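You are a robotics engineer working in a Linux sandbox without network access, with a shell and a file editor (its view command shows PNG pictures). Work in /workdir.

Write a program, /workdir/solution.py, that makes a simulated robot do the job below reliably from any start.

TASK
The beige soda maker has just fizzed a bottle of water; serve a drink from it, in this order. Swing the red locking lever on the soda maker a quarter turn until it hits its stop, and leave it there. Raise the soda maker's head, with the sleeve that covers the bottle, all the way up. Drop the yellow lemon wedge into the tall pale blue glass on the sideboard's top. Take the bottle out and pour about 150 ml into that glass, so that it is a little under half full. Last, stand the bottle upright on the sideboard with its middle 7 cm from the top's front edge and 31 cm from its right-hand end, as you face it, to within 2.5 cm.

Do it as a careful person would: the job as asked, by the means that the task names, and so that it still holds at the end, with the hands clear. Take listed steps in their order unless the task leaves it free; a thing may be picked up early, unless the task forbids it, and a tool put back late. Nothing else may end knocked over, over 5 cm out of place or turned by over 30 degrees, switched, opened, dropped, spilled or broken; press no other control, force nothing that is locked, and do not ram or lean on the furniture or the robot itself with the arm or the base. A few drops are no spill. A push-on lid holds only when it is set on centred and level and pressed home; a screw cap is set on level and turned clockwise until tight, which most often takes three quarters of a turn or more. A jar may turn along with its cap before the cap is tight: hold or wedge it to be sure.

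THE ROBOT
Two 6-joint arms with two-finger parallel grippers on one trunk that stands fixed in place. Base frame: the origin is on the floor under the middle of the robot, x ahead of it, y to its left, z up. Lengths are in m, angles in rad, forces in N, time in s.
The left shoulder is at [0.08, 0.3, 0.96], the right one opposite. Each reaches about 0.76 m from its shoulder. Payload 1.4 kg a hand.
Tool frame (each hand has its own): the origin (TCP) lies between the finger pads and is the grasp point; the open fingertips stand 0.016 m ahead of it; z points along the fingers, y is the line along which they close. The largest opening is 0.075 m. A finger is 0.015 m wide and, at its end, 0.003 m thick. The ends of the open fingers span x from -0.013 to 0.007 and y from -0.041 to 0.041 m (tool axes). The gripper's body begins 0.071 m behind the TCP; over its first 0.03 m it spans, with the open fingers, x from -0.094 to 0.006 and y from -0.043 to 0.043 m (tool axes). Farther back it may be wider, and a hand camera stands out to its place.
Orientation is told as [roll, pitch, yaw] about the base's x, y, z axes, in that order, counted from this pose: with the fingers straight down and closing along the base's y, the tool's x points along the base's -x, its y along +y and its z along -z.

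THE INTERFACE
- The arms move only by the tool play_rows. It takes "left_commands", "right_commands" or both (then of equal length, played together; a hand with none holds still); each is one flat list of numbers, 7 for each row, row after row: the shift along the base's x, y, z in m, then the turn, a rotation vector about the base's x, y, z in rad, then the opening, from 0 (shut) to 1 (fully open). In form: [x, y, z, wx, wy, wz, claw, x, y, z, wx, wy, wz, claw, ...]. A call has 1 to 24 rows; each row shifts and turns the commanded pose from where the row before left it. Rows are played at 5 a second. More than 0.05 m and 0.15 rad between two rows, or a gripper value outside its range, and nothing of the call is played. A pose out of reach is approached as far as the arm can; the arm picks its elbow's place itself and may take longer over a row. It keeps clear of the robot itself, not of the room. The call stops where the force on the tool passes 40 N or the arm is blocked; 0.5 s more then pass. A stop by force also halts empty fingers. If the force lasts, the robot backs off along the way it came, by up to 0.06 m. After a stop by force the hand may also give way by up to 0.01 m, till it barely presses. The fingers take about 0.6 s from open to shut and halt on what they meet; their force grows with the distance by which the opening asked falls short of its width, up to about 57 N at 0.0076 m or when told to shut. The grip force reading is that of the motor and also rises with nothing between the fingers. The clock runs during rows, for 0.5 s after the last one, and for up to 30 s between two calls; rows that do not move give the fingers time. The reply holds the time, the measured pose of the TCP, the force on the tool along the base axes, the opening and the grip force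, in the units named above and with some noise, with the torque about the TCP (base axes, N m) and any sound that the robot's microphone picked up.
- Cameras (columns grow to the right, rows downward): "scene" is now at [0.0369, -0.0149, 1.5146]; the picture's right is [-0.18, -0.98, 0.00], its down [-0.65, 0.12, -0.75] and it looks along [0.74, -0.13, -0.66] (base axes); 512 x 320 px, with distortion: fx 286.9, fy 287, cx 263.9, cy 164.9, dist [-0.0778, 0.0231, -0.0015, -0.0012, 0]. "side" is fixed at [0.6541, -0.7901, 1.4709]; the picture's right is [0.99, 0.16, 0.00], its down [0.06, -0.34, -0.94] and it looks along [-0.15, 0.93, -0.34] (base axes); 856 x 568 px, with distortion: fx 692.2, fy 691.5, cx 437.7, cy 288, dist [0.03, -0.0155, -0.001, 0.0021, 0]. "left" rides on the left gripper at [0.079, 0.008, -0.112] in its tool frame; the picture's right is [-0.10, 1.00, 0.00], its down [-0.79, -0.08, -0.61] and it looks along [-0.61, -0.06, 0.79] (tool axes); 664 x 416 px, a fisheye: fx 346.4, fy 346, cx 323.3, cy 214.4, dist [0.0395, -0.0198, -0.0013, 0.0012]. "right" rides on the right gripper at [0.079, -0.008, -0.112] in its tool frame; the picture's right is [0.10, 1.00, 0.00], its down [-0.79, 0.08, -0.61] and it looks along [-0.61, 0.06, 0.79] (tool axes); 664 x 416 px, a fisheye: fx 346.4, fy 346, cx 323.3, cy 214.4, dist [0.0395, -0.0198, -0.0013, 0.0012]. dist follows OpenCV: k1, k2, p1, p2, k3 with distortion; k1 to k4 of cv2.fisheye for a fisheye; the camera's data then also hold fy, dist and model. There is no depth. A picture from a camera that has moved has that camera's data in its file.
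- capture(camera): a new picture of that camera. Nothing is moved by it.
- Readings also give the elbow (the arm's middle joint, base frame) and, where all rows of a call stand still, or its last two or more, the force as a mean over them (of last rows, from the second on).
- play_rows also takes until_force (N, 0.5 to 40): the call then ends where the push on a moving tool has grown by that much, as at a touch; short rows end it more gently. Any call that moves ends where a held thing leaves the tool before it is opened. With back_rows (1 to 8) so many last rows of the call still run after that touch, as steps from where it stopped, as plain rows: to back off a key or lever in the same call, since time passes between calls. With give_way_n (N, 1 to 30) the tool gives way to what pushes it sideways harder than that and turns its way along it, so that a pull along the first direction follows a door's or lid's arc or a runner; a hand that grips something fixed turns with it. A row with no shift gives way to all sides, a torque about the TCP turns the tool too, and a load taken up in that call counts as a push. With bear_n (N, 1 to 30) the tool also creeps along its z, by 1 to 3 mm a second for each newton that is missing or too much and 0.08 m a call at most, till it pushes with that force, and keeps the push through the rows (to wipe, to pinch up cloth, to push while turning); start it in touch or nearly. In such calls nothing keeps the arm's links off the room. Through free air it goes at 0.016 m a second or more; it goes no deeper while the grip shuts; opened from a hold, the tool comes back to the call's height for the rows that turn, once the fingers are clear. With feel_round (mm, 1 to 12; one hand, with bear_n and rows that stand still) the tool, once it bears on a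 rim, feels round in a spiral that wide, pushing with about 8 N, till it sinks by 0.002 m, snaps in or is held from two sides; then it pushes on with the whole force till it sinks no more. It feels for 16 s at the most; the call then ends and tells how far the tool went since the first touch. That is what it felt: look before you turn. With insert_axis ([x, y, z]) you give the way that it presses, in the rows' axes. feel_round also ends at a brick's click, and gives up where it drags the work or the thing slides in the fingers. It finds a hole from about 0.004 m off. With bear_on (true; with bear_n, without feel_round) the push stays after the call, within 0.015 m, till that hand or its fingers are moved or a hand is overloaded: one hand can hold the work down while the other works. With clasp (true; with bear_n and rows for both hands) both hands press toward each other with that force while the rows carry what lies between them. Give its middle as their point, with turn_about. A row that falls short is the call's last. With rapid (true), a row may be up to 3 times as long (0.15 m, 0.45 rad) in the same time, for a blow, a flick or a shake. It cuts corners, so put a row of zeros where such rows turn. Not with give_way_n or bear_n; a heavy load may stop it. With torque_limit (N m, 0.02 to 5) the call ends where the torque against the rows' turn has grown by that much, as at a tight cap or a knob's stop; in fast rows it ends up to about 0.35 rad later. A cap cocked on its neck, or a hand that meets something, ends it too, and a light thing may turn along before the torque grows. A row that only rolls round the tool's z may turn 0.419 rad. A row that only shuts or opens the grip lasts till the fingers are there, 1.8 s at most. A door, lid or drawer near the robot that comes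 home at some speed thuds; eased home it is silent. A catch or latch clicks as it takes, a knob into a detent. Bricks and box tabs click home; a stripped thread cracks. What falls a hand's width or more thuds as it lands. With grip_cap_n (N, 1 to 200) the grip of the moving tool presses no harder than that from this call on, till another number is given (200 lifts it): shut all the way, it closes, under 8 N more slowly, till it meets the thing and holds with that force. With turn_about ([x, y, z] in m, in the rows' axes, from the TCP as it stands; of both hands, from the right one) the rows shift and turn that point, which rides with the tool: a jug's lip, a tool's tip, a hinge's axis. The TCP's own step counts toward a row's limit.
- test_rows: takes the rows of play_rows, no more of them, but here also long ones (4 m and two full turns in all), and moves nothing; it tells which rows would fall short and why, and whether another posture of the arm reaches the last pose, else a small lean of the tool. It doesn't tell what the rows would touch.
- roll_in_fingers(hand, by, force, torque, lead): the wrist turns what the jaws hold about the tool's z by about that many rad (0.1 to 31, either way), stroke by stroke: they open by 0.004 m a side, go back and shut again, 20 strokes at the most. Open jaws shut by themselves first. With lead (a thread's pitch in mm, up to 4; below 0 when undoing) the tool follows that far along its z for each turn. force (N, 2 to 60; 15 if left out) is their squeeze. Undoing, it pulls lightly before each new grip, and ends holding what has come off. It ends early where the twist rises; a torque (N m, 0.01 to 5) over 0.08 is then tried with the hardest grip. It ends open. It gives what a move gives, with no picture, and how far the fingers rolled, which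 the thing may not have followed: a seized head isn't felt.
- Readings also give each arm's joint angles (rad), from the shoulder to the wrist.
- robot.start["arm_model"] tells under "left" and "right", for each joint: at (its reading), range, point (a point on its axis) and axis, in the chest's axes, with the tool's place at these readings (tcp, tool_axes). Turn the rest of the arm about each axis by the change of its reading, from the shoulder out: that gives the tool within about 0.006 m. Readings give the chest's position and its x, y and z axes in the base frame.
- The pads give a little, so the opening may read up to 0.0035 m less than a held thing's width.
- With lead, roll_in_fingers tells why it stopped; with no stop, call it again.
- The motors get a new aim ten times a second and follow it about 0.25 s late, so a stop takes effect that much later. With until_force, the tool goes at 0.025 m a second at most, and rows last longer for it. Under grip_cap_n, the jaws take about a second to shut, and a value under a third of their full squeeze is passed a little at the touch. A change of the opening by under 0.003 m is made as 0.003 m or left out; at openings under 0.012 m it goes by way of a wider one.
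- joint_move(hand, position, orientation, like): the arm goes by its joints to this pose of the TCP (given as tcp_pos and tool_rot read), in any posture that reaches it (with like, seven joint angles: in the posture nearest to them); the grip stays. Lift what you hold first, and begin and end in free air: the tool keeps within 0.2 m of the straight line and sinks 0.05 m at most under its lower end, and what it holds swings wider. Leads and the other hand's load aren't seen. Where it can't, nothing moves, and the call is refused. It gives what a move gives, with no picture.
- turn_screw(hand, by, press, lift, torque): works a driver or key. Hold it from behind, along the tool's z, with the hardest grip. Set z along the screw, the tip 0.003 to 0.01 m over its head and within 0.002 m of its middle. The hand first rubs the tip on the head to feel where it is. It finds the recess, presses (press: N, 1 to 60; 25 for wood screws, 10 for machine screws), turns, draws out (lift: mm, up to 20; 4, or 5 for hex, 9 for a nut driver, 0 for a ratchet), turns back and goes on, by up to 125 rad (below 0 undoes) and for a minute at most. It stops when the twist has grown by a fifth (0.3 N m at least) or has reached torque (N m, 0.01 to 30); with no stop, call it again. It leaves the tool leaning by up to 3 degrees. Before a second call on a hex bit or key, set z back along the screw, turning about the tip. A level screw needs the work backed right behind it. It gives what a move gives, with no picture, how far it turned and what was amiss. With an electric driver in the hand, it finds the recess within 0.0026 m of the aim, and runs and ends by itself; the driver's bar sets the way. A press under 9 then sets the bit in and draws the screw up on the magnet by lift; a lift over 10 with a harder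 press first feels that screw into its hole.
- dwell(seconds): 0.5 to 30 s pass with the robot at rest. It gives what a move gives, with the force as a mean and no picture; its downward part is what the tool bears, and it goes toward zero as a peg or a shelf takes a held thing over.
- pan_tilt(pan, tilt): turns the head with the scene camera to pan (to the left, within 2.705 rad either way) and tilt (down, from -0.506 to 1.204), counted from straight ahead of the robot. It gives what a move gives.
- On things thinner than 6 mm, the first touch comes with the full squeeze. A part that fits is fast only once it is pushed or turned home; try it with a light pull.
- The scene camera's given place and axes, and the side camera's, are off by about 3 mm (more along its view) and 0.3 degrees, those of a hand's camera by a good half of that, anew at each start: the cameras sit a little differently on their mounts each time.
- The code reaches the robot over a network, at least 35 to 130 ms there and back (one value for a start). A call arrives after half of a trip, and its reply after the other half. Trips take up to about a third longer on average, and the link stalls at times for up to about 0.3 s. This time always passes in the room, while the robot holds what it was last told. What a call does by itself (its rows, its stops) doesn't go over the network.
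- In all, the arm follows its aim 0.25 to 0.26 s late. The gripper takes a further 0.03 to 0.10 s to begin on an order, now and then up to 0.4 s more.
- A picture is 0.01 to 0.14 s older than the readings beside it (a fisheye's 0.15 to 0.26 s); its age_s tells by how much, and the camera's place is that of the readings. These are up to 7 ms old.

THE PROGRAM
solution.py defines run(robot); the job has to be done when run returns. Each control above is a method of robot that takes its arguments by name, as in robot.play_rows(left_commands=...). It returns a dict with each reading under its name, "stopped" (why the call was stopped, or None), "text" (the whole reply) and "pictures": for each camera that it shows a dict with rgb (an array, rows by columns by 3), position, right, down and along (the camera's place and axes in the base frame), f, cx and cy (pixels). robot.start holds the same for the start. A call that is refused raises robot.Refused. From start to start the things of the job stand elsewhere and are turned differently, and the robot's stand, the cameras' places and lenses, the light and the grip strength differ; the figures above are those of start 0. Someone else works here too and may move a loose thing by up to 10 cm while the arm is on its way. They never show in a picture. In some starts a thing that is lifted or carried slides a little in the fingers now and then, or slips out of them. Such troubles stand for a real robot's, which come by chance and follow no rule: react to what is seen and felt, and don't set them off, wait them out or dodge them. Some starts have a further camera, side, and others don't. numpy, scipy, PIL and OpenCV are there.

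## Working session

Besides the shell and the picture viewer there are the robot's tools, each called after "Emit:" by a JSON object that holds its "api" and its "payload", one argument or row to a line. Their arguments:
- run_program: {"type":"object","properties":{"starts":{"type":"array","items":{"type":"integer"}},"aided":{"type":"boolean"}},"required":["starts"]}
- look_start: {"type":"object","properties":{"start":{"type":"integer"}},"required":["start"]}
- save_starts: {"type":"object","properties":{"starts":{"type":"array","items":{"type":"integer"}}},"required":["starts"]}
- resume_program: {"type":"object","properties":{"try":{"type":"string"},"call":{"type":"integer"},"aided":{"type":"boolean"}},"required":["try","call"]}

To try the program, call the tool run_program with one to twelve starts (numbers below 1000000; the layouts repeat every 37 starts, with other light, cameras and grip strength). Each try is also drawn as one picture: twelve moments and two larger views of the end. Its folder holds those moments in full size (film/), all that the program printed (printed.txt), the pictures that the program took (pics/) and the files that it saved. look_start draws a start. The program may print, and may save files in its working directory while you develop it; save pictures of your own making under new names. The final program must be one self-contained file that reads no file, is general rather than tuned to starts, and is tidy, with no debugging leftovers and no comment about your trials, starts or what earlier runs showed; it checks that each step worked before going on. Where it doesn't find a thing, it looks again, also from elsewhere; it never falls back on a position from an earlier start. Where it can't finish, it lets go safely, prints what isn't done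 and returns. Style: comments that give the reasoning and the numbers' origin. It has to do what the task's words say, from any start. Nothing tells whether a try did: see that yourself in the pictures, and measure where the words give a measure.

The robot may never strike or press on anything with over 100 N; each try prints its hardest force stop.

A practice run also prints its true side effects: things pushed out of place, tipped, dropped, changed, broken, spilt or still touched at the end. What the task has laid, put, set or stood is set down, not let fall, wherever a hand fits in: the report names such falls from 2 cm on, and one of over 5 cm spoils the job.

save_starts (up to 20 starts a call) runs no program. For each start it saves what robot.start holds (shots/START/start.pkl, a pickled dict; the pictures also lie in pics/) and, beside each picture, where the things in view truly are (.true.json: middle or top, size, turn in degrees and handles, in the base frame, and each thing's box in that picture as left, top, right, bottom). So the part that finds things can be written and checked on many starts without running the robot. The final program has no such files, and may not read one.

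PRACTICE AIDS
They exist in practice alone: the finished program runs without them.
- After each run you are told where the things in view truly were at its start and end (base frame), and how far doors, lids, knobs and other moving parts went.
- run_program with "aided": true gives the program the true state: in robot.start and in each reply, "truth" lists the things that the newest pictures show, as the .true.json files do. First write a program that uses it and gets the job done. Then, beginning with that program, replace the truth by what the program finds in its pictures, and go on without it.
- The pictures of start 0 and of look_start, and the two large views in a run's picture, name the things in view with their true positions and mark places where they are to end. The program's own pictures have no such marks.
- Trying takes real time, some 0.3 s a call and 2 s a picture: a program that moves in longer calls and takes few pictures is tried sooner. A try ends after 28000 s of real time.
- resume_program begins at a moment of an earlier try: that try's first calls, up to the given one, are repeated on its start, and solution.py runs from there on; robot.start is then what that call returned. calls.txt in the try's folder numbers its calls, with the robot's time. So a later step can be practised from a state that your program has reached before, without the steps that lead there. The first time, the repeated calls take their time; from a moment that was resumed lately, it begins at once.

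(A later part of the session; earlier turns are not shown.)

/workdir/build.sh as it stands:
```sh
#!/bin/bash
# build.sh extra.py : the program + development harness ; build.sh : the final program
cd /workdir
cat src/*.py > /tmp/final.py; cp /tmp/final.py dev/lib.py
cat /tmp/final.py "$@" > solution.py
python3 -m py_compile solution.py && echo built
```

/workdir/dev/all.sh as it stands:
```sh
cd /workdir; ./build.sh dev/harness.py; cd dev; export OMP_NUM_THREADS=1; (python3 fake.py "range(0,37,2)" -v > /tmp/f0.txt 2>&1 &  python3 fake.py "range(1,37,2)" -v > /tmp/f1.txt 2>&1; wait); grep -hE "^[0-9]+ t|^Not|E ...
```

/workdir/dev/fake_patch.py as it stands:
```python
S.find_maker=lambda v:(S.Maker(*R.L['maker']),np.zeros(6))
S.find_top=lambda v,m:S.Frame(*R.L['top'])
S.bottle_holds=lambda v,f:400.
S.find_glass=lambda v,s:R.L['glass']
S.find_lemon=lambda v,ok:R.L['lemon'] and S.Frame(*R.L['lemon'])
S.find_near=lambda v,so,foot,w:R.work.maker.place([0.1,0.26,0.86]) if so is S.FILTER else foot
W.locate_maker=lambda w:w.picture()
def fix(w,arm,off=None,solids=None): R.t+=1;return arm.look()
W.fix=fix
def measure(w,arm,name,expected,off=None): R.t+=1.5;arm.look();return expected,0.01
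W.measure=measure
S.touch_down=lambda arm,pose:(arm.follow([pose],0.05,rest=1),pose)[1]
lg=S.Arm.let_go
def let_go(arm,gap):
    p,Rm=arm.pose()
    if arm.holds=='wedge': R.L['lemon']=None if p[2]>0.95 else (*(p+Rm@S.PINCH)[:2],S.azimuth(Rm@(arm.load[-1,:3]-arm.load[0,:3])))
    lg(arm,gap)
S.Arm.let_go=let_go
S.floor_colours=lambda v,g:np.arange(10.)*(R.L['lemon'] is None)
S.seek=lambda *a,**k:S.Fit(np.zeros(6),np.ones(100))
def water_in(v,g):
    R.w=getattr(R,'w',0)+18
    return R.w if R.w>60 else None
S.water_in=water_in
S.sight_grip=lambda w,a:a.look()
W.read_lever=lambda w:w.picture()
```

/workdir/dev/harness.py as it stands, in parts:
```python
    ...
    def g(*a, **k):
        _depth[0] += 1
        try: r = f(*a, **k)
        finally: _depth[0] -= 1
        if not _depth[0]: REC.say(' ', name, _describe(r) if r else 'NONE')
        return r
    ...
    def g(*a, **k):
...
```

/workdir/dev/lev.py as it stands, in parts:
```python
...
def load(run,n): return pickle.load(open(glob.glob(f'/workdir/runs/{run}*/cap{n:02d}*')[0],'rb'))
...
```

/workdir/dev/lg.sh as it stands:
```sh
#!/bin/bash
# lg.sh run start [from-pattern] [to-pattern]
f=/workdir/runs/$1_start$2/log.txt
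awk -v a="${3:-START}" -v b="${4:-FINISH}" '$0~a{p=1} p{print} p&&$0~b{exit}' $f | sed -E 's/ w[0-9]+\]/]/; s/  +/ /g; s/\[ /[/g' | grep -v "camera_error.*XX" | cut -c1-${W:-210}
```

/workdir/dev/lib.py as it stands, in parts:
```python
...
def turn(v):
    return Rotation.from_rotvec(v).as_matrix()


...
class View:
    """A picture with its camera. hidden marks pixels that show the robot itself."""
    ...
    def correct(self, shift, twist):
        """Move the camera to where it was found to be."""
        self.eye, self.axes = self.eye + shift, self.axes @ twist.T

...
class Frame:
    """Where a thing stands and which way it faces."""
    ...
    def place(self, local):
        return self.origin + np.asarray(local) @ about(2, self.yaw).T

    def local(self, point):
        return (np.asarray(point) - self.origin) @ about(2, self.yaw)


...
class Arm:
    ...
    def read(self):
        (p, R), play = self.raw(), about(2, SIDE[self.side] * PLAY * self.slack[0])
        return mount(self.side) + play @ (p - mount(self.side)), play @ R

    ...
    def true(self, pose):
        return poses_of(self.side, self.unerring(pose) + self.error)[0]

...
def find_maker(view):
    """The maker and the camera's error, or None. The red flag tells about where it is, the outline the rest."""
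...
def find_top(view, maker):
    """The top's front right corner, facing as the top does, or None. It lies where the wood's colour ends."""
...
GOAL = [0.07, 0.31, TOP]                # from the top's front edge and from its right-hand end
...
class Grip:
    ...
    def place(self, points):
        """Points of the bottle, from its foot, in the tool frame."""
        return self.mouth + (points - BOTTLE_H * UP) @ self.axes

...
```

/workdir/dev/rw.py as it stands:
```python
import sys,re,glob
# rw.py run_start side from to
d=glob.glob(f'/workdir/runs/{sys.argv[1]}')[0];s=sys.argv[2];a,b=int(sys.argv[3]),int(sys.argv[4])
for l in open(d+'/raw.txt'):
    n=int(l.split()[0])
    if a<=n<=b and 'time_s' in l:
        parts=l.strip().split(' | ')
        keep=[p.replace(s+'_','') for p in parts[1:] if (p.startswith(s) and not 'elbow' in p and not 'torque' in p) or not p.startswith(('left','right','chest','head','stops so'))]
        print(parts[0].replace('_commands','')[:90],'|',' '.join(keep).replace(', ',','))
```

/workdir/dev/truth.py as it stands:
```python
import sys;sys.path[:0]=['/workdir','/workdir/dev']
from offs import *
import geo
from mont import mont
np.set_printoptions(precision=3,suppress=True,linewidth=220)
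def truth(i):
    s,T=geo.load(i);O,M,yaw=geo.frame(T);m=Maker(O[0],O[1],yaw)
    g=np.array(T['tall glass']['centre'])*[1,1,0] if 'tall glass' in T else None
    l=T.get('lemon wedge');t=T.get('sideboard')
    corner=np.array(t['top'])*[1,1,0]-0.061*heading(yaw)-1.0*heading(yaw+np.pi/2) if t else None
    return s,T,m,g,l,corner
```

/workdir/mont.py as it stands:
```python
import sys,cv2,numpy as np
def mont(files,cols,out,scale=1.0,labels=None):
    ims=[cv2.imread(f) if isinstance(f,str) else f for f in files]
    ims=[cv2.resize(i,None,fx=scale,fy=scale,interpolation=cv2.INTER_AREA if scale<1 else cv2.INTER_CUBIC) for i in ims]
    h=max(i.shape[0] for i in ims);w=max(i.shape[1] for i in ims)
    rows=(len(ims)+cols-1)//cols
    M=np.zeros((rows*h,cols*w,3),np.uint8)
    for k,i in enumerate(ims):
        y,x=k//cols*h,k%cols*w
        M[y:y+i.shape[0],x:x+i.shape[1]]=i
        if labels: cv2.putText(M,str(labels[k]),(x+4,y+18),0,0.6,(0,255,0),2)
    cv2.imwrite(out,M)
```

```bash
cd /workdir; bash dev/all.sh 2>&1 | cut -c1-200
```

```text
built
0 t 333 cpu 13 swing:29 swing:50 squee:76 lift_:104 serve:139 pour_:196 put_b:221 put_b:249 put_b:277 put_b:305 put_b:333 
Not done: stand the bottle in its place.
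Not done: stand the bottle in its place.
Not done: stand the bottle in its place.
Not done: stand the bottle in its place.
Not done: stand the bottle in its place.
Not done: stand the bottle in its place.
Not done: stand the bottle in its place.
Not done: stand the bottle in its place.
Not done: stand the bottle in its place.
Not done: stand the bottle in its place.
Not done: stand the bottle in its place.
Not done: stand the bottle in its place.
Not done: stand the bottle in its place.
Not done: stand the bottle in its place.
Not done: stand the bottle in its place.
Not done: stand the bottle in its place.
Not done: stand the bottle in its place.
Not done: stand the bottle in its place.
Not done: stand the bottle in its place.
Not done: stand the bottle in its place.
Not done: stand the bottle in its place.
Not done: stand the bottle in its place.
Not done: stand the bottle in its place.
Not done: stand the bottle in its place.
Not done: stand the bottle in its place.
Not done: stand the bottle in its place.
Not done: stand the bottle in its place.
Not done: stand the bottle in its place.
Not done: stand the bottle in its place.
Not done: stand the bottle in its place.
1 t 182 cpu 8 swing:30 squee:56 lift_:83 serve:118 pour_:168 put_b:182 
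2 t 316 cpu 12 swing:27 swing:46 squee:68 lift_:91 serve:126 pour_:183 put_b:205 put_b:233 put_b:260 put_b:288 put_b:316 
3 t 319 cpu 10 swing:27 swing:45 squee:67 lift_:89 serve:125 pour_:184 put_b:207 put_b:235 put_b:263 put_b:291 put_b:319 
4 t 304 cpu 10 swing:30 squee:50 lift_:79 serve:112 pour_:168 put_b:191 put_b:219 put_b:247 put_b:276 put_b:304 
5 t 296 cpu 7 swing:28 squee:50 lift_:79 serve:113 pour_:163 put_b:182 put_b:210 put_b:239 put_b:267 put_b:296 
6 t 318 cpu 8 swing:28 squee:50 lift_:79 serve:115 pour_:172 put_b:203 put_b:231 put_b:260 put_b:289 put_b:318 
7 t 298 cpu 10 swing:30 squee:56 lift_:83 serve:119 pour_:169 put_b:185 put_b:214 put_b:242 put_b:270 put_b:298 
8 t 318 cpu 11 swing:29 squee:52 lift_:82 serve:118 pour_:174 put_b:198 put_b:228 put_b:258 put_b:288 put_b:318 
9 t 319 cpu 12 swing:28 swing:46 squee:69 lift_:91 serve:130 pour_:187 put_b:209 put_b:237 put_b:264 put_b:292 put_b:319 
10 t 301 cpu 8 swing:29 squee:53 lift_:80 serve:117 pour_:170 put_b:189 put_b:217 put_b:245 put_b:273 put_b:301 
11 t 379 cpu 58 swing:51 swing:96 squee:118 lift_:147 serve:182 pour_:242 put_b:265 put_b:293 put_b:322 put_b:351 put_b:379 
12 t 299 cpu 8 swing:29 squee:54 lift_:84 serve:119 pour_:169 put_b:186 put_b:214 put_b:242 put_b:271 put_b:299 
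13 t 300 cpu 29 swing:47 swing:67 squee:89 lift_:118 serve:155 pour_:215 put_b:239 put_b:270 put_b:300 {'no hand gets at the bottle'}
14 t 189 cpu 5 swing:26 squee:48 lift_:74 serve:107 pour_:163 put_b:189 
15 t 321 cpu 11 swing:30 squee:52 lift_:81 serve:116 pour_:176 put_b:206 put_b:235 put_b:264 put_b:293 put_b:321 
16 t 312 cpu 9 swing:29 squee:51 lift_:79 serve:115 pour_:173 put_b:199 put_b:227 put_b:255 put_b:284 put_b:312 
17 t 309 cpu 9 swing:29 squee:50 lift_:76 serve:113 pour_:171 put_b:197 put_b:225 put_b:253 put_b:281 put_b:309 
18 t 306 cpu 14 swing:28 swing:47 squee:70 lift_:92 serve:126 pour_:179 put_b:195 put_b:223 put_b:251 put_b:279 put_b:306 
19 t 337 cpu 15 swing:30 swing:52 squee:79 lift_:107 serve:142 pour_:201 put_b:224 put_b:252 put_b:280 put_b:308 put_b:337 
20 t 305 cpu 9 swing:27 squee:48 lift_:74 serve:108 pour_:165 put_b:189 put_b:218 put_b:247 put_b:276 put_b:305 
21 t 183 cpu 10 swing:31 squee:54 lift_:84 serve:118 pour_:168 put_b:183 
22 t 309 cpu 11 swing:30 squee:55 lift_:84 serve:117 pour_:175 put_b:198 put_b:225 put_b:253 put_b:281 put_b:309 
23 t 199 cpu 7 swing:29 squee:51 lift_:79 serve:114 pour_:173 put_b:199 
24 t 324 cpu 16 swing:32 squee:58 lift_:86 serve:123 pour_:181 put_b:204 put_b:234 put_b:264 put_b:294 put_b:324 
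25 t 304 cpu 9 swing:29 squee:48 lift_:75 serve:111 pour_:164 put_b:183 put_b:213 put_b:243 put_b:274 put_b:304 
26 t 240 cpu 12 swing:28 swing:47 squee:69 lift_:92 serve:124 serve:157 pour_:216 put_b:240 
27 t 352 cpu 31 swing:47 swing:67 squee:90 lift_:118 serve:154 pour_:214 put_b:237 put_b:266 put_b:295 put_b:324 put_b:352 
28 t 309 cpu 11 swing:30 squee:52 lift_:81 serve:115 pour_:174 put_b:194 put_b:223 put_b:252 put_b:280 put_b:309 
29 t 293 cpu 11 swing:30 squee:52 lift_:81 serve:116 pour_:166 put_b:181 put_b:209 put_b:237 put_b:265 put_b:293 
30 t 301 cpu 10 swing:29 squee:54 lift_:81 serve:118 pour_:168 put_b:186 put_b:215 put_b:244 put_b:272 put_b:301 
31 t 199 cpu 9 swing:30 squee:53 lift_:82 serve:115 pour_:175 put_b:199 
32 t 300 cpu 12 swing:30 squee:52 lift_:81 serve:114 pour_:166 put_b:184 put_b:213 put_b:242 put_b:271 put_b:300 
33 t 322 cpu 14 swing:31 squee:54 lift_:84 serve:119 pour_:178 put_b:202 put_b:232 put_b:262 put_b:292 put_b:322 
34 t 304 cpu 13 swing:30 squee:56 lift_:84 serve:118 pour_:168 put_b:184 put_b:214 put_b:244 put_b:273 put_b:304 
35 t 183 cpu 9 swing:30 squee:52 lift_:83 serve:117 pour_:166 put_b:183 
36 t 305 cpu 10 swing:29 squee:51 lift_:73 serve:108 pour_:168 put_b:191 put_b:220 put_b:248 put_b:276 put_b:305 
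```

```bash
cd /workdir; echo "S.under_neck=lambda v,f:f" >> dev/fake_patch.py; ./build.sh dev/harness.py; cat dev/extra.py
```

```text
built
```

Emit:
{"api": "run_program", "payload": {
  "starts": [8,19,27,25],
  "aided": true
}}

```text
start 8: the program ran to its end; ended at 245 s after 180 calls; force stops 0; side effects: none; picture: runs/045_start8/film.png
truly, at the start (base frame, m): soda maker catch middle [0.669, -0.079, 1.176], turned to 0.0 degrees (shut 0.0, open 90.0); soda maker head middle [0.671, -0.007, 1.132], slid to 0.135 (shut 0.0, open 0.138); lemon wedge middle [0.704, 0.148, 0.867], turned 135.0 degrees; tall glass middle [0.623, -0.159, 0.925], turned 64.0 degrees; soda bottle middle [0.671, -0.006, 0.989], turned 135.0 degrees; sideboard top [0.969, 0.671, 0.86], turned 135.0 degrees; lid middle [0.566, -0.212, 0.868], turned 135.0 degrees; linen cupboard drawer middle [0.583, 0.124, 0.733], slid to 0.0 (shut 0.0, open 0.304); soda maker middle [0.702, -0.038, 1.08], turned -135.0 degrees
truly, at the end (base frame, m): soda maker catch middle [0.661, -0.079, 1.176], turned to 90.0 degrees (shut 0.0, open 90.0); soda maker head middle [0.669, -0.006, 1.267], slid to 0.0001 (shut 0.0, open 0.138); lemon wedge middle [0.617, -0.172, 0.878], turned 154.0 degrees; tall glass middle [0.623, -0.159, 0.925], turned 64.0 degrees; soda bottle middle [0.488, 0.173, 0.975], turned 153.0 degrees; sideboard top [0.969, 0.671, 0.86], turned 135.0 degrees
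truly, parts that move: soda maker catch turns from 0 (shut) to 90 (open) degrees: 0 at the start, 0 to 90 on the way, 90 at the end; soda maker head slides from 0 (shut) to 138 (open) mm: 135 at the start, 0 to 135 on the way, 0.1 at the end; linen cupboard drawer slides from 0 (shut) to 304 (open) mm: 0 at the start, 0 to 0 on the way, 0 at the end; fizz button slides from 0 (shut) to 3 (open) mm: -0 at the start, -0 to -0 on the way, -0 at the end; filter spigot turns from 0 (shut) to 60 (open) degrees: 0 at the start, 0 to 0 on the way, 0 at the end; dispenser knob turns from 0 (shut) to 360 (open) degrees: 0 at the start, 0 to 0 on the way, 0 at the end
swing_lever!(the lever didn't go far enough) swing57<90> squee76<90> lift_110 serve_lemon!(the glass isn't where it was seen) serve153 pour_drink!(the left hand was stopped: stopped in row 15 (left hand): the arm was blocked; the commanded pose is now the measured one) pour_199 put_b218 put_b245 | seen 138 ml, bottle 394 -> 256 w1114

start 19: the program ran to its end; ended at 215 s after 148 calls; force stops 0; side effects: none; picture: runs/045_start19/film.png
truly, at the start (base frame, m): soda maker catch middle [0.706, 0.066, 1.176], turned to 0.0 degrees (shut 0.0, open 90.0); soda maker head middle [0.657, 0.119, 1.132], slid to 0.135 (shut 0.0, open 0.138); lemon wedge middle [0.561, 0.235, 0.867], turned 89.0 degrees; tall glass middle [0.58, -0.09, 0.925], turned 2.0 degrees; soda bottle middle [0.656, 0.119, 0.989], turned 180.0 degrees; filter spigot middle [0.644, 0.379, 1.044], turned to 0.0 degrees (shut 0.0, open 60.0); linen cupboard drawer middle [0.624, 0.1, 0.733], slid to 0.0 (shut 0.0, open 0.304); water filter middle [0.734, 0.379, 0.99], turned -90.0 degrees; dispenser knob middle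 [0.606, 0.62, 1.026], turned to 0.0 degrees (shut 0.0, open 360.0); fizz button middle [0.661, 0.119, 1.159], slid to -0.0 (shut 0.0, open 0.003); soda maker middle [0.701, 0.119, 1.08], turned -90.0 degrees; filter reservoir middle [0.756, 0.379, 1.145], turned -90.0 degrees; cereal dispenser middle [0.676, 0.62, 1.035], turned -90.0 degrees
truly, at the end (base frame, m): soda maker catch middle [0.698, 0.06, 1.176], turned to 90.0 degrees (shut 0.0, open 90.0); soda maker head middle [0.653, 0.118, 1.267], slid to 0.0001 (shut 0.0, open 0.138); lemon wedge middle [0.575, -0.094, 0.876], turned 108.0 degrees; tall glass middle [0.58, -0.09, 0.925], turned 1.0 degrees; soda bottle middle [0.516, 0.072, 0.975], turned 170.0 degrees; dispenser knob middle [0.606, 0.62, 1.026], turned to 0.0 degrees (shut 0.0, open 360.0); filter spigot middle [0.644, 0.379, 1.044], turned to 0.0 degrees (shut 0.0, open 60.0); cereal dispenser middle [0.676, 0.62, 1.035], turned -90.0 degrees
truly, parts that move: soda maker catch turns from 0 (shut) to 90 (open) degrees: 0 at the start, 0 to 90 on the way, 90 at the end; soda maker head slides from 0 (shut) to 138 (open) mm: 135 at the start, 0 to 135 on the way, 0.1 at the end; filter spigot turns from 0 (shut) to 60 (open) degrees: 0 at the start, 0 to 0 on the way, 0 at the end; linen cupboard drawer slides from 0 (shut) to 304 (open) mm: 0 at the start, 0 to 0 on the way, 0 at the end; dispenser knob turns from 0 (shut) to 360 (open) degrees: 0 at the start, 0 to 0 on the way, 0 at the end; fizz button slides from 0 (shut) to 3 (open) mm: -0 at the start, -0 to -0 on the way, -0 at the end
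swing27<67> swing50<90> squee79<90> lift_112 serve150 pour_195 put_b214 | seen 156 ml, bottle 399 -> 251 w1002

start 27: the program ran to its end; ended at 244 s after 162 calls; force stops 0; side effects: none; picture: runs/045_start27/film.png
truly, at the start (base frame, m): soda maker catch middle [0.757, 0.117, 1.176], turned to 0.0 degrees (shut 0.0, open 90.0); soda maker head middle [0.708, 0.17, 1.132], slid to 0.135 (shut 0.0, open 0.138); lemon wedge middle [0.517, 0.205, 0.867], turned 89.0 degrees; tall glass middle [0.552, -0.04, 0.925], turned -84.0 degrees; soda bottle middle [0.707, 0.17, 0.989], turned 180.0 degrees; sideboard top [0.511, 0.86, 0.86], turned -180.0 degrees; linen cupboard drawer middle [0.624, 0.2, 0.733], slid to 0.0 (shut 0.0, open 0.304); filter spigot middle [0.695, 0.43, 1.044], turned to 0.0 degrees (shut 0.0, open 60.0); fizz button middle [0.712, 0.17, 1.159], slid to -0.0 (shut 0.0, open 0.003); water filter middle [0.785, 0.43, 0.99], turned -90.0 degrees
truly, at the end (base frame, m): soda maker catch middle [0.75, 0.112, 1.176], turned to 89.9 degrees (shut 0.0, open 90.0); soda maker head middle [0.706, 0.171, 1.267], slid to 0.0001 (shut 0.0, open 0.138); lemon wedge middle [0.551, -0.048, 0.876], turned 156.0 degrees; tall glass middle [0.552, -0.04, 0.925], turned -84.0 degrees; soda bottle middle [0.519, 0.169, 0.975], turned 180.0 degrees; sideboard top [0.511, 0.86, 0.86], turned -180.0 degrees; dispenser knob middle [0.606, 0.72, 1.026], turned to 0.0 degrees (shut 0.0, open 360.0)
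truly, parts that move: soda maker catch turns from 0 (shut) to 90 (open) degrees: 0 at the start, 0 to 90 on the way, 89.9 at the end; soda maker head slides from 0 (shut) to 138 (open) mm: 135 at the start, 0 to 135 on the way, 0.1 at the end; linen cupboard drawer slides from 0 (shut) to 304 (open) mm: 0 at the start, 0 to 0 on the way, 0 at the end; filter spigot turns from 0 (shut) to 60 (open) degrees: 0 at the start, 0 to 0 on the way, 0 at the end; fizz button slides from 0 (shut) to 3 (open) mm: -0 at the start, -0 to -0 on the way, -0 at the end; dispenser knob turns from 0 (shut) to 360 (open) degrees: 0 at the start, 0 to 0 on the way, 0 at the end
swing44<51> swing64<90> squee88<90> lift_120 serve_lemon!(the lemon wedge isn't where it was seen) serve174 pour_223 put_b244 | seen 142 ml, bottle 401 -> 256 w1086

start 25: the program ran to its end; ended at 177 s after 130 calls; force stops 0; side effects: none; picture: runs/045_start25/film.png
truly, at the start (base frame, m): soda maker catch middle [0.658, -0.21, 1.176], turned to 0.0 degrees (shut 0.0, open 90.0); soda maker head middle [0.661, -0.138, 1.132], slid to 0.135 (shut 0.0, open 0.138); lemon wedge middle [0.635, 0.124, 0.867], turned -160.0 degrees; tall glass middle [0.359, -0.231, 0.925], turned 45.0 degrees; soda bottle middle [0.66, -0.137, 0.989], turned 135.0 degrees; sideboard top [0.969, 0.53, 0.86], turned 135.0 degrees; lid middle [0.566, -0.354, 0.868], turned 135.0 degrees; soda maker middle [0.692, -0.169, 1.08], turned -135.0 degrees; linen cupboard drawer middle [0.583, -0.017, 0.733], slid to 0.0 (shut 0.0, open 0.304); fizz button middle [0.664, -0.141, 1.159], slid to -0.0 (shut 0.0, open 0.003)
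truly, at the end (base frame, m): soda maker catch middle [0.65, -0.21, 1.176], turned to 90.0 degrees (shut 0.0, open 90.0); soda maker head middle [0.658, -0.137, 1.267], slid to 0.0001 (shut 0.0, open 0.138); lemon wedge middle [0.363, -0.229, 0.876], turned 120.0 degrees; tall glass middle [0.359, -0.231, 0.925], turned 45.0 degrees; soda bottle middle [0.482, 0.018, 0.975], turned 133.0 degrees; sideboard top [0.969, 0.53, 0.86], turned 135.0 degrees
truly, parts that move: soda maker catch turns from 0 (shut) to 90 (open) degrees: 0 at the start, 0 to 90 on the way, 90 at the end; soda maker head slides from 0 (shut) to 138 (open) mm: 135 at the start, 0 to 135 on the way, 0.1 at the end; linen cupboard drawer slides from 0 (shut) to 304 (open) mm: 0 at the start, 0 to 0 on the way, 0 at the end; fizz button slides from 0 (shut) to 3 (open) mm: -0 at the start, -0 to -0 on the way, -0 at the end; filter spigot turns from 0 (shut) to 60 (open) degrees: 0 at the start, 0 to 0 on the way, 0 at the end; dispenser knob turns from 0 (shut) to 360 (open) degrees: 0 at the start, 0 to 0 on the way, 0 at the end
swing29<90> squee50<90> lift_82 serve118 pour_160 put_b177 | seen 142 ml, bottle 401 -> 253 w908
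```

```bash
cd /workdir; W=200 bash dev/lg.sh 045 8 | grep -v -E "trim miss|find_glass|floor change|tilt_to|watch_glass" | awk '/BEGIN pour_drink/{p++} !(p==2 && /learn/)' | cut -c1-190 | head -150
```

```text
[0 0s] START lever 0 pivot [665 -83] lift 0 wedge [704 148 867] glass [623 -159 925] bottle [671 -6 989]
[3 0s] bottle_holds 394.2149001540818
[5 0s] find_near [928 110 860] | lever 0 pivot [665 -83] lift 0 wedge [704 148 867] glass [623 -159 925] bottle [671 -6 989]
[5 0s] BEGIN swing_lever
[5 0s] plan_lever r c0.12 room 11 spare 61 p [620 -87 1193] az 20 pitch -0 wyaw 4 roll 60 gap 0.000 F [2. 2. 2. 2. 2.1 2.4] end 90
[9 16s] camera_error score 0.81 n 407 shift [0 7 -6] turn [-2.2 -2.5 -2.2]
[9 16s] learn r cap 6 moved [-3 4 0] total [-3 4 0] [-2.2 -2.5 -2.2] at [561 -103 1201]
[11 18s] camera_error score 0.76 n 450 shift [-2 0 1] turn [0.3 0.2 -0.5]
[11 18s] learn r cap 7 moved [-2 -2 0] total [-4 4 1] [-2. -2.4 -2.6] at [590 -99 1197]
[18 29s] camera_error score 0.80 n 359 shift [-1 1 1] turn [0. 0.1 -0.1]
[18 29s] camera_error score 0.84 n 299 shift [0 2 1] turn [-0. -0. -0.4]
[18 29s] fit_moving score 0.84 n 374 shift [0 0 1] turn [-0. -0.1 0.1] value 0.3911 +- 0.0308 part 0.93 0.00 | lever 23 pivot [665 -83] lift 0 wedge [704 148 867] glass [623 -159 925] bottle
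[18 29s] learn r cap 8 moved [0 0 1] total [-3 5 1] [-2.1 -2.5 -2.5] at [591 -140 1213]
[18 29s] TROUBLE swing_lever the lever didn't go far enough | lever 23 pivot [665 -83] lift 0 wedge [704 148 867] glass [623 -159 925] bottle [671 -6 989]
[21 36s] locate_maker [665 -81 1185] -46.2 | lever 23 pivot [665 -83] lift 0 wedge [704 148 867] glass [623 -159 925] bottle [671 -6 989]
[22 36s] camera_error score 0.84 n 230 shift [-1 0 1] turn [-0.1 0. 0. ]
[22 36s] fit_moving score 0.84 n 230 shift [-1 0 1] turn [-0.1 0. 0. ] value 0.4139 +- 0.1399 part 0.96 0.77 | lever 23 pivot [665 -83] lift 0 wedge [704 148 867] glass [623 -159 925] bottle
[23 36s] BEGIN swing_lever
[23 36s] plan_lever r c0.14 room 10 spare 56 p [625 -104 1193] az 20 pitch -0 wyaw -4 roll -60 gap 0.000 F [2. 2. 2. 2. 2.2 2.4] end 90
[25 47s] camera_error score 0.71 n 718 shift [0 4 1] turn [-0.2 0.9 0.3]
[25 47s] learn r cap 12 moved [0 5 -1] total [-9 6 4] [-1.9 -1.6 -2.1] at [569 -118 1203]
[27 49s] camera_error score 0.74 n 751 shift [1 -2 -1] turn [0. -0.2 -0.1]
[27 49s] learn r cap 13 moved [1 -2 -1] total [-8 5 4] [-1.9 -1.7 -2.2] at [597 -114 1198]
[31 57s] camera_error score 0.72 n 666 shift [-1 0 1] turn [-0.1 0.1 0.1]
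[31 57s] fit_moving score 0.72 n 667 shift [-1 0 1] turn [-0.1 0.2 0.1] value 1.5435 +- 0.1186 part 0.94 0.65 | lever 90 pivot [665 -83] lift 0 wedge [704 148 867] glass [623 -159 925] bottl
[31 57s] learn r cap 14 moved [-1 0 0] total [-8 5 4] [-2. -1.6 -2.2] at [591 -142 1212]
[31 57s] END swing_lever | lever 90 pivot [665 -83] lift 0 wedge [704 148 867] glass [623 -159 925] bottle [671 -6 989]
[31 57s] BEGIN squeeze_head
[31 57s] plan_squeeze r c0.43 room 5 spare 53 p [658 -51 1140] az 4 pitch -0 wyaw -30 roll -90 gap 0.075 margin=0.006
[33 61s] camera_error score 0.72 n 899 shift [3 5 -1] turn [-0.2 -0. -0.2]
[33 61s] learn r cap 15 moved [3 5 -1] total [-12 8 3] [-2.1 -0.8 -2.4] at [560 -53 1139]
[35 64s] camera_error score 0.68 n 886 shift [1 -5 1] turn [-0.2 0.2 -0.1]
[35 64s] learn r cap 16 moved [1 -6 1] total [-11 6 4] [-2.4 -0.7 -2.5] at [628 -59 1143]
[38 70s] set_gap 0.000 -> 0.0459 F 6.5 miss [-1 0 -9]
[41 74s] set_gap 0.075 -> 0.0751 F 0.1 miss [-2 -1 -3]
[43 76s] camera_error score 0.63 n 916 shift [-2 4 -4] turn [0.1 -0.5 -0.2]
[43 76s] fit_moving score 0.70 n 913 shift [-1 4 -1] turn [-0. -0.2 -0.2] value 0.0167 +- 0.0002 part 0.92 0.60 | lever 90 pivot [665 -83] lift 17 wedge [704 148 867] glass [623 -159 925] bo
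[43 76s] learn r cap 17 moved [0 4 -1] total [-11 8 3] [-2.3 -0.9 -2.8] at [583 -58 1147]
[44 76s] camera_error score 0.69 n 915 shift [0 0 0] turn [-0. 0. -0.]
[44 76s] fit_moving score 0.69 n 915 shift [0 1 0] turn [-0.1 0.1 -0.1] value 1.5951 +- 0.0283 part 0.87 0.59 | lever 90 pivot [665 -83] lift 17 wedge [704 148 867] glass [623 -159 925] bott
[44 76s] learn r cap 18 moved [0 0 0] total [-10 8 3] [-2.4 -0.8 -2.9] at [583 -58 1147]
[44 76s] END squeeze_head | lever 90 pivot [665 -83] lift 17 wedge [704 148 867] glass [623 -159 925] bottle [670 -7 989]
[44 76s] BEGIN lift_head
[44 76s] plan_lift l c0.15 room 7 spare 57 p [620 54 1163] az -46 pitch 10 wyaw -25 roll 85 gap 0.075 
[47 90s] camera_error score 0.65 n 864 shift [18 4 -16] turn [-0.5 3.8 0.1]
[47 90s] learn l cap 19 moved [19 4 -16] total [19 4 -16] [-0.5 3.8 0.1] at [598 100 1143]
[50 94s] camera_error score 0.65 n 843 shift [-2 0 0] turn [0.1 0.3 -0.1]
[50 94s] learn l cap 20 moved [-2 0 -1] total [18 3 -16] [-0.2 4. -0. ] at [598 76 1161]
[53 101s] !! ['heard: click']
[55 103s] camera_error score 0.67 n 609 shift [4 3 -1] turn [-0.5 -0.4 -0. ]
[55 103s] fit_moving score 0.67 n 609 shift [4 3 -2] turn [-0.6 -0.5 -0. ] value 0.1346 +- 0.0007 part 0.52 0.63 | lever 90 pivot [664 -82] lift 135 wedge [704 148 867] glass [623 -159 925] 
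[55 103s] learn l cap 21 moved [4 3 -1] total [21 6 -17] [-1. 3.6 -0.1] at [564 120 1264]
[57 110s] locate_maker [664 -81 1185] -45.1 | lever 90 pivot [664 -82] lift 135 wedge [704 148 867] glass [623 -159 925] bottle [669 -6 989]
[58 110s] camera_error score 0.85 n 238 shift [-1 1 1] turn [-0.2 0. 0.1]
[58 110s] fit_moving score 0.85 n 238 shift [-1 1 1] turn [-0.2 0. 0.1] value 1.5927 +- 0.1222 part 0.91 0.81 | lever 90 pivot [664 -82] lift 135 wedge [704 148 867] glass [623 -159 925] bot
[59 110s] END lift_head | lever 90 pivot [664 -82] lift 135 wedge [704 148 867] glass [623 -159 925] bottle [669 -6 989]
[59 110s] BEGIN serve_lemon
[60 110s] find_lemon (array([703, 153, 0]), 136) true (array([704, 148, 867]), 135.0)
[60 110s] plan_pick l c0.95 room 12 spare 25 p [696 157 877] az -33 pitch -42 wyaw -17 roll 31 gap 0.050 
[62 116s] camera_error score 0.63 n 373 shift [5 -8 8] turn [4.1 0.4 -1.6]
[62 116s] learn l cap 26 moved [1 -11 0] total [11 2 -11] [1.8 4. 0.6] at [662 197 1012]
[64 118s] find_lemon (array([715, 149, 0]), 128) true (array([704, 148, 867]), 135.0)
[67 121s] find_lemon (array([716, 147, 0]), 128) true (array([704, 148, 867]), 135.0)
[68 122s] touch_down at [0 0 5] miss [-1 0 -12]
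[69 126s] set_gap 0.000 -> 0.0133 F 7.6 miss [-2 2 -9]
[71 129s] plan_drop l c0.46 room 10 spare 33 p [615 -152 1019] az -39 pitch -10 wyaw -0 roll 0 gap 0.040 
[73 132s] camera_error score 0.71 n 219 shift [-17 19 16] turn [0.6 1.5 0.5]
[73 132s] learn l cap 29 moved [-16 20 12] total [-4 15 0] [4.9 4.1 1.2] at [489 -45 1052]
[75 135s] camera_error score 0.59 n 313 shift [1 -6 -21] turn [-2.6 -1.9 -0.5]
[75 135s] learn l cap 30 moved [-2 -4 -14] total [3 5 -20] [2. 2.4 1.2] at [581 -131 1016]
[75 135s] TROUBLE serve_lemon the glass isn't where it was seen | lever 90 pivot [664 -82] lift 135 wedge [595 -143 1013] glass [623 -159 925] bottle [669 -6 989]
[77 137s] locate_maker [663 -82 1185] -44.7 | lever 90 pivot [664 -82] lift 135 wedge [534 -93 1025] glass [623 -159 925] bottle [669 -6 989]
[78 137s] camera_error score 0.89 n 152 shift [0 0 0] turn [-0.2 -0. 0. ]
[78 137s] fit_moving score 0.89 n 152 shift [0 0 -1] turn [-0.2 -0. 0. ] value 1.5973 +- 0.1217 part 0.92 0.81 | lever 90 pivot [664 -82] lift 135 wedge [534 -93 1025] glass [623 -159 925] b
[79 137s] BEGIN serve_lemon
[79 137s] plan_drop l c0.76 room 10 spare 20 p [616 -151 1019] az -49 pitch -10 wyaw -13 roll 2 gap 0.040 
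[81 140s] camera_error score 0.75 n 238 shift [1 3 -16] turn [-0.9 -2.2 0.3]
[81 140s] learn l cap 34 moved [1 3 -11] total [-3 17 -11] [3.5 2.2 1.6] at [526 -42 1026]
[83 142s] camera_error score 0.66 n 308 shift [4 -13 -6] turn [-1. 0.3 -0.8]
[83 142s] learn l cap 35 moved [3 -13 -5] total [6 2 -19] [2.2 2.6 1.3] at [591 -134 1027]
[86 147s] !! ['heard: thud']
[86 147s] set_gap 0.038 -> 0.0385 F 0.0 miss [0 0 5]
[89 153s] END serve_lemon | lever 90 pivot [664 -82] lift 135 wedge [617 -172 878] glass [623 -159 925] bottle [669 -6 989]
[89 153s] BEGIN pour_drink
[89 153s] plan_take l c0.41 room 15 spare 69 p [661 -2 1094] az -27 pitch 8 wyaw 0 roll 0 gap 0.075 
[91 157s] camera_error score 0.67 n 540 shift [0 -4 4] turn [-1. 0.4 0.2]
[91 157s] learn l cap 37 moved [1 -2 4] total [10 -1 -16] [0.4 3.5 1.5] at [592 29 1096]
[93 160s] camera_error score 0.63 n 516 shift [0 -1 -1] turn [-0.2 -0.1 -0. ]
[93 160s] learn l cap 38 moved [0 -1 -1] total [9 -1 -17] [0.2 3.4 1.4] at [634 11 1090]
[95 164s] set_gap 0.000 -> 0.0352 F 60.1 miss [0 0 1]
[96 168s] !! ['stopped in row 15 (left hand): the arm was blocked; the commanded pose is now the measured one']
[96 168s] TROUBLE pour_drink the left hand was stopped: stopped in row 15 (left hand): the arm was blocked; the commanded pose is now the measured one | lever 90 pivot [664 -82] lift 135 wed
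[97 168s] locate_maker [664 -82 1185] -44.3 | lever 90 pivot [664 -82] lift 135 wedge [617 -172 878] glass [623 -159 925] bottle [553 60 977]
[98 168s] camera_error score 0.79 n 212 shift [0 1 1] turn [-0.2 0. 0.1]
[98 168s] fit_moving score 0.79 n 212 shift [0 1 1] turn [-0.3 0. 0.1] value 1.5921 +- 0.1217 part 0.90 0.82 | lever 90 pivot [664 -82] lift 135 wedge [617 -172 878] glass [623 -159 925] bot
[99 168s] BEGIN pour_drink
[99 168s] plan_pour l c0.30 room 42 spare 36 p [527 -231 1110] az -49 pitch 8 wyaw -1 roll -0 gap 0.035 hand=1
[106 174s] sight_grip mouth [0 0 0] swivel 0.0 gap 0.0344 tilt 5
[111 179s] camera_error score 0.71 n 413 shift [1 -3 -6] turn [1. -0.1 0.7]
[112 179s] sight_grip mouth [4 -1 -1] swivel 7.2 gap 0.0344 tilt 69
[142 199s] END pour_drink | lever 90 pivot [664 -82] lift 135 wedge [617 -172 878] glass [623 -159 925] bottle [536 -239 994]
[142 199s] BEGIN put_bottle_in_place
[142 199s] plan_stand l c0.01 room 145 spare 63 p [481 179 1085] az -16 pitch 1 wyaw -0 roll -0 gap 0.075 
[151 206s] camera_error score 0.76 n 302 shift [-1 0 -2] turn [-0.8 -0.8 -0. ]
[152 206s] sight_grip mouth [7 1 -6] swivel 13.0 gap 0.0344 tilt 1
[154 209s] camera_error score 0.78 n 273 shift [2 -2 1] turn [-0.3 -0.7 0.1]
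[156 213s] set_gap 0.075 -> 0.0744 F 0.0 miss [0 2 1]
[159 218s] find_near [471 182 860] | lever 90 pivot [664 -82] lift 135 wedge [617 -172 878] glass [623 -159 925] bottle [470 180 975]
[159 218s] END put_bottle_in_place | lever 90 pivot [664 -82] lift 135 wedge [617 -172 878] glass [623 -159 925] bottle [470 180 975]
[159 218s] BEGIN put_bottle_in_place
[159 218s] plan_take r c0.12 room 181 spare 76 p [466 177 1080] az 50 pitch 8 wyaw 0 roll 0 gap 0.075 
[161 222s] camera_error score 0.85 n 174 shift [-3 -4 4] turn [-1.1 0.5 0.8]
[164 225s] camera_error score 0.87 n 131 shift [1 -1 -1] turn [-0. 0.2 0.2]
[168 230s] set_gap 0.000 -> 0.0359 F 59.3 miss [1 -1 0]
[169 232s] plan_stand r c0.00 room 144 spare 74 p [483 171 1080] az 48 pitch 8 wyaw -0 roll -0 gap 0.075 
[171 233s] camera_error score 0.91 n 129 shift [-1 -1 0] turn [0.2 0.2 0.5]
[172 233s] sight_grip mouth [2 0 -4] swivel 0.9 gap 0.0344 tilt 1
[174 235s] camera_error score 0.92 n 152 shift [2 0 1] turn [0.4 0.1 -0.1]
[176 239s] set_gap 0.075 -> 0.0747 F 0.0 miss [2 0 -2]
[179 245s] find_near [488 176 860] | lever 90 pivot [664 -82] lift 135 wedge [617 -172 878] glass [623 -159 925] bottle [488 173 975]
[179 245s] END put_bottle_in_place | lever 90 pivot [664 -82] lift 135 wedge [617 -172 878] glass [623 -159 925] bottle [488 173 975]
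[180 245s] bottle_holds 255.6423897968895
[180 245s] FINISH lever 90 pivot [664 -82] lift 135 wedge [617 -172 878] glass [623 -159 925] bottle [488 173 975]
```

```bash
cd /workdir; python3 - <<'EOF'
import json,glob
for i in (8,19,27,25):
    names={}
    for f in glob.glob(f'shots/{i}/**/*.true.json',recursive=True):
        J=json.load(open(f));J=J if isinstance(J,list) else J.get('things',J)
        for t in J: names[t['name']]=t
    print(i,[ {k:v for k,v in t.items() if k!='box'} for n,t in names.items() if 'goal' in n or 'sideboard' in n or 'place' in n])
EOF
ls runs/045_start8 | grep -v cap; cat dev/mklay.py | head -30; python3 dev/rw.py 045_start8 left 94 100 | cut -c1-220
```

```text
8 [{'name': 'sideboard', 'top': [0.969, 0.671, 0.86], 'size': [0.1, 1.96], 'yaw': 135.0}]
19 []
27 [{'name': 'sideboard', 'top': [0.511, 0.86, 0.86], 'size': [0.1, 1.96], 'yaw': -180.0}]
25 [{'name': 'sideboard', 'top': [0.969, 0.53, 0.86], 'size': [0.1, 1.96], 'yaw': 135.0}]
calls.txt
film
film.png
log.txt
pics
printed.txt
raw.txt
solution.py
states.pkl
from truth import *
out={}
for i in range(37):
    s,T,m,g,l,c=truth(i)
    if c is None:
        class F:
            start=s
            def capture(self,camera): return {'pictures':{camera:s['pictures'][camera]}}
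        w=Workplace(F());w.maker,w.head_error=find_maker(w.picture());t=find_top(w.picture(),w.maker);c=m.place(w.maker.local(t.origin))
    out[i]=dict(maker=(*m.origin[:2],m.yaw),top=(*c[:2],m.yaw),glass=g,lemon=(*l['centre'][:2],deg(l['yaw'])))
pickle.dump(out,open('/workdir/dev/layouts.pkl','wb'))
94 play_rows {'left': 4} time_s: 161.8 | tcp_pos: [0.6527,0.0012,1.1101] tool_rot: [3.021,-1.374,2.77] force: [-6.4,2.8,-0.3] finger_gap: 0.0751 grasp_force: 0.0 joint angles: [0.459,0.634,0.0,1.445,-0.703,1.536,-0.017] 
95 play_rows {'left': 3, 'grip_cap_n': 200} time_s: 163.6 | tcp_pos: [0.6531,0.0013,1.1096] tool_rot: [2.998,-1.373,2.792] force: [-5.4,2.3,-0.7] mean force: [-6.21,2.51,-0.34] finger_gap: 0.0352 grasp_force: 60.1 joint 
96 play_rows {'left': 15} time_s: 167.7 | tcp_pos: [0.5443,0.0613,1.0979] tool_rot: [2.944,-1.463,2.847] force: [-2.4,0.9,-0.1] finger_gap: 0.0352 grasp_force: 60.4 joint angles: [0.443,0.178,0.0,2.058,-0.77,1.522,-0.016
100 joint_move {'hand': 'left', 'position': [0.47838172702199405, 0.05023867284005516, 1.1 | tcp_pos: [0.4845,0.0472,1.1287] tool_rot: [2.866,-1.475,2.855] force: [4.8,-2.8,-4.5] finger_gap: 0.0348 grasp_force: 60.1 join
```

View /workdir/runs/045_start8/film.png

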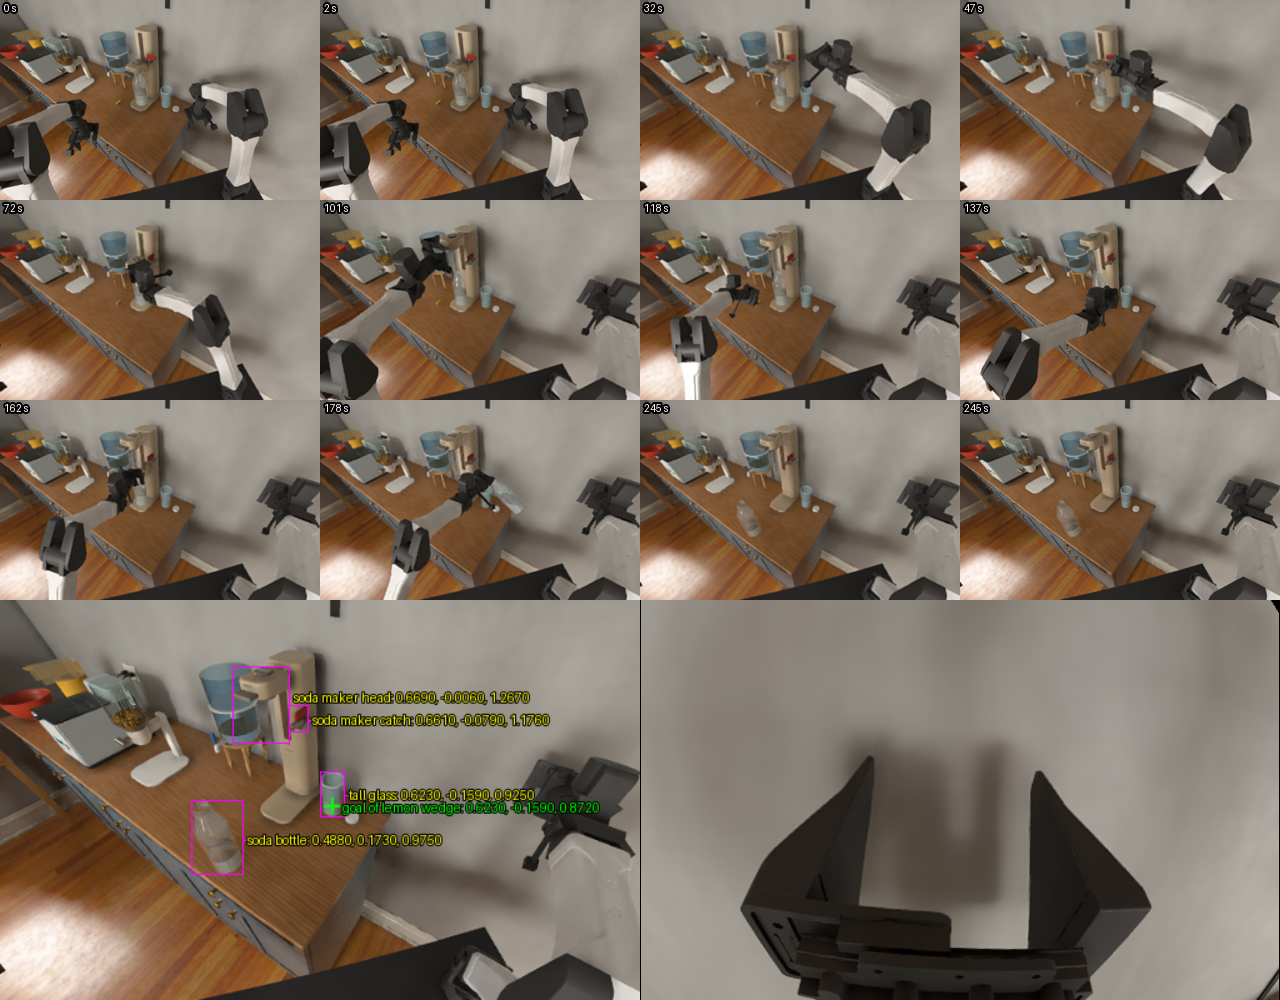

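```bash
cd /workdir; cat dev/truth.py; python3 - <<'EOF'
import pickle,numpy as np,sys
sys.path.insert(0,'/workdir/dev')
from lib import *
L=pickle.load(open('/workdir/dev/layouts.pkl','rb'))
for i,b in ((8,(0.488,0.173)),(19,(0.516,0.072)),(27,(0.519,0.169)),(25,(0.482,0.018))):
    print(i,np.round(L[i]['top'],3),Frame(*L[i]['top']).local(np.r_[b,0]).round(3))
EOF
```

```text
import sys;sys.path[:0]=['/workdir','/workdir/dev']
from offs import *
import geo
from mont import mont
np.set_printoptions(precision=3,suppress=True,linewidth=220)
def truth(i):
    s,T=geo.load(i);O,M,yaw=geo.frame(T);m=Maker(O[0],O[1],yaw)
    g=np.array(T['tall glass']['centre'])*[1,1,0] if 'tall glass' in T else None
    l=T.get('lemon wedge');t=T.get('sideboard')
    corner=np.array(t['top'])*[1,1,0]-0.061*heading(yaw)-1.0*heading(yaw+np.pi/2) if t else None
    return s,T,m,g,l,corner
8 [ 0.219  0.007 -0.785] [0.073 0.308 0.   ]
19 [ 0.451 -0.242  0.   ] [0.065 0.314 0.   ]
27 [ 0.45 -0.14  0.  ] [0.069 0.309 0.   ]
25 [ 0.219 -0.134 -0.785] [0.079 0.294 0.   ]
```

```bash
cd /workdir; cat > dev/goal.py <<'EOF'
# for each run: where the program aimed, saw and truly stood the bottle, in the true top's frame (mm from the goal)
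import pickle,numpy as np,sys,glob,re
sys.path.insert(0,'/workdir/dev')
from lib import *
L=pickle.load(open('/workdir/dev/layouts.pkl','rb'))
num=lambda s:np.array(s.split(),float)/1000
for d in sorted(sum((glob.glob(f'/workdir/runs/{r}_*') for r in sys.argv[1:]),[])):
    i=int(d.split('start')[1]);F=Frame(*L[i%37]['top']);txt=open(d+'/log.txt').read();loc=lambda p:np.round((F.local(np.r_[p[:2],0])-GOAL)[:2]*1000).astype(int)
    out=[]
    for part in txt.split('BEGIN put_bottle_in_place')[1:]:
        m=re.findall(r'find_(?:near|again) \[([-\d ]+)\] \|.*bottle \[([-\d ]+)\]',part);g=re.findall(r'sight_grip mouth (\[.*?\]) swivel (\S+)',part)
        if m: out.append(f"true {loc(num(m[-1][1]))} seen-true {loc(num(m[-1][0]))-loc(num(m[-1][1]))} {g and g[-1]}")
    s=pickle.load(open(sorted(glob.glob(d+'/cap01_*'))[0],'rb'));v=View(s['cam']);mk,e=find_maker(v);v.correct(e[:3],turn(e[3:]));t=find_top(v,mk)
    print(d[14:],'aim',t and loc(t.place(GOAL)),' || '.join(out))
EOF
python3 dev/goal.py 042 044 045
```

```text
042_start10 aim [1 4] true [-5  2] seen-true [1 8] ('[0 1 0]', '6.9')
042_start13 aim [-2  4] 
042_start14 aim [ 8 -4] true [5 4] seen-true [10 -3] ('[12  2  0]', '6.0')
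042_start20 aim None true [14  5] seen-true [1 1] ('[ 6 -2  0]', '9.4') || true [-5 -7] seen-true [2 1] ('[-8  2  1]', '1.3')
042_start26 aim [9 2] true [-4 -3] seen-true [7 3] ('[4 2 1]', '4.7')
042_start3 aim [ 4 -2] 
042_start33 aim [ 8 10] true [ -1 -11] seen-true [3 8] ('[-2 -3 -1]', '1.8')
042_start7 aim [7 2] true [-3 -3] seen-true [5 5] ('[-3 -3  0]', '6.2')
044_start12 aim [4 0] true [17 15] seen-true [4 5] ('[ 3 -1  0]', '6.9') || true [  5 -10] seen-true [4 6] ('[-5  0  0]', '1.0')
044_start17 aim [ 8 -2] true [ 2 -2] seen-true [ 9 -2] ('[0 1 1]', '9.8')
044_start19 aim [-3  1] 
044_start21 aim [4 4] true [  1 -11] seen-true [1 2] ('[-3 -1  0]', '0.3')
044_start27 aim [3 5] 
044_start28 aim [6 0] true [15 -6] seen-true [8 3] ('[5 3 0]', '9.9')
044_start3 aim [ 3 -1] true [-3  2] seen-true [ 4 -2] ('[ 2 -2  0]', '5.4')
044_start34 aim [-1  3] true [-3 -9] seen-true [-5  0] ('[-1 -1 -1]', '1.9')
044_start5 aim [131  -1] true [194  54] seen-true [9 1] ('[0 0 1]', '1.0') || true [125   4] seen-true [8 1] ('[-1  2  0]', '0.2')
044_start8 aim [4 6] 
045_start19 aim [-2  0] true [-5  4] seen-true [-1  0] ('[ 1  0 -6]', '2.2')
045_start25 aim [ 0 -3] true [  9 -16] seen-true [0 2] ('[-1 -1 -1]', '12.6')
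045_start27 aim [3 4] true [-1 -1] seen-true [4 7] ('[ 0  2 -1]', '6.3')
045_start8 aim [4 6] true [-15 -10] seen-true [0 2] ('[ 7  1 -6]', '13.0') || true [ 3 -2] seen-true [-2  2] ('[ 2  0 -4]', '0.9')
```

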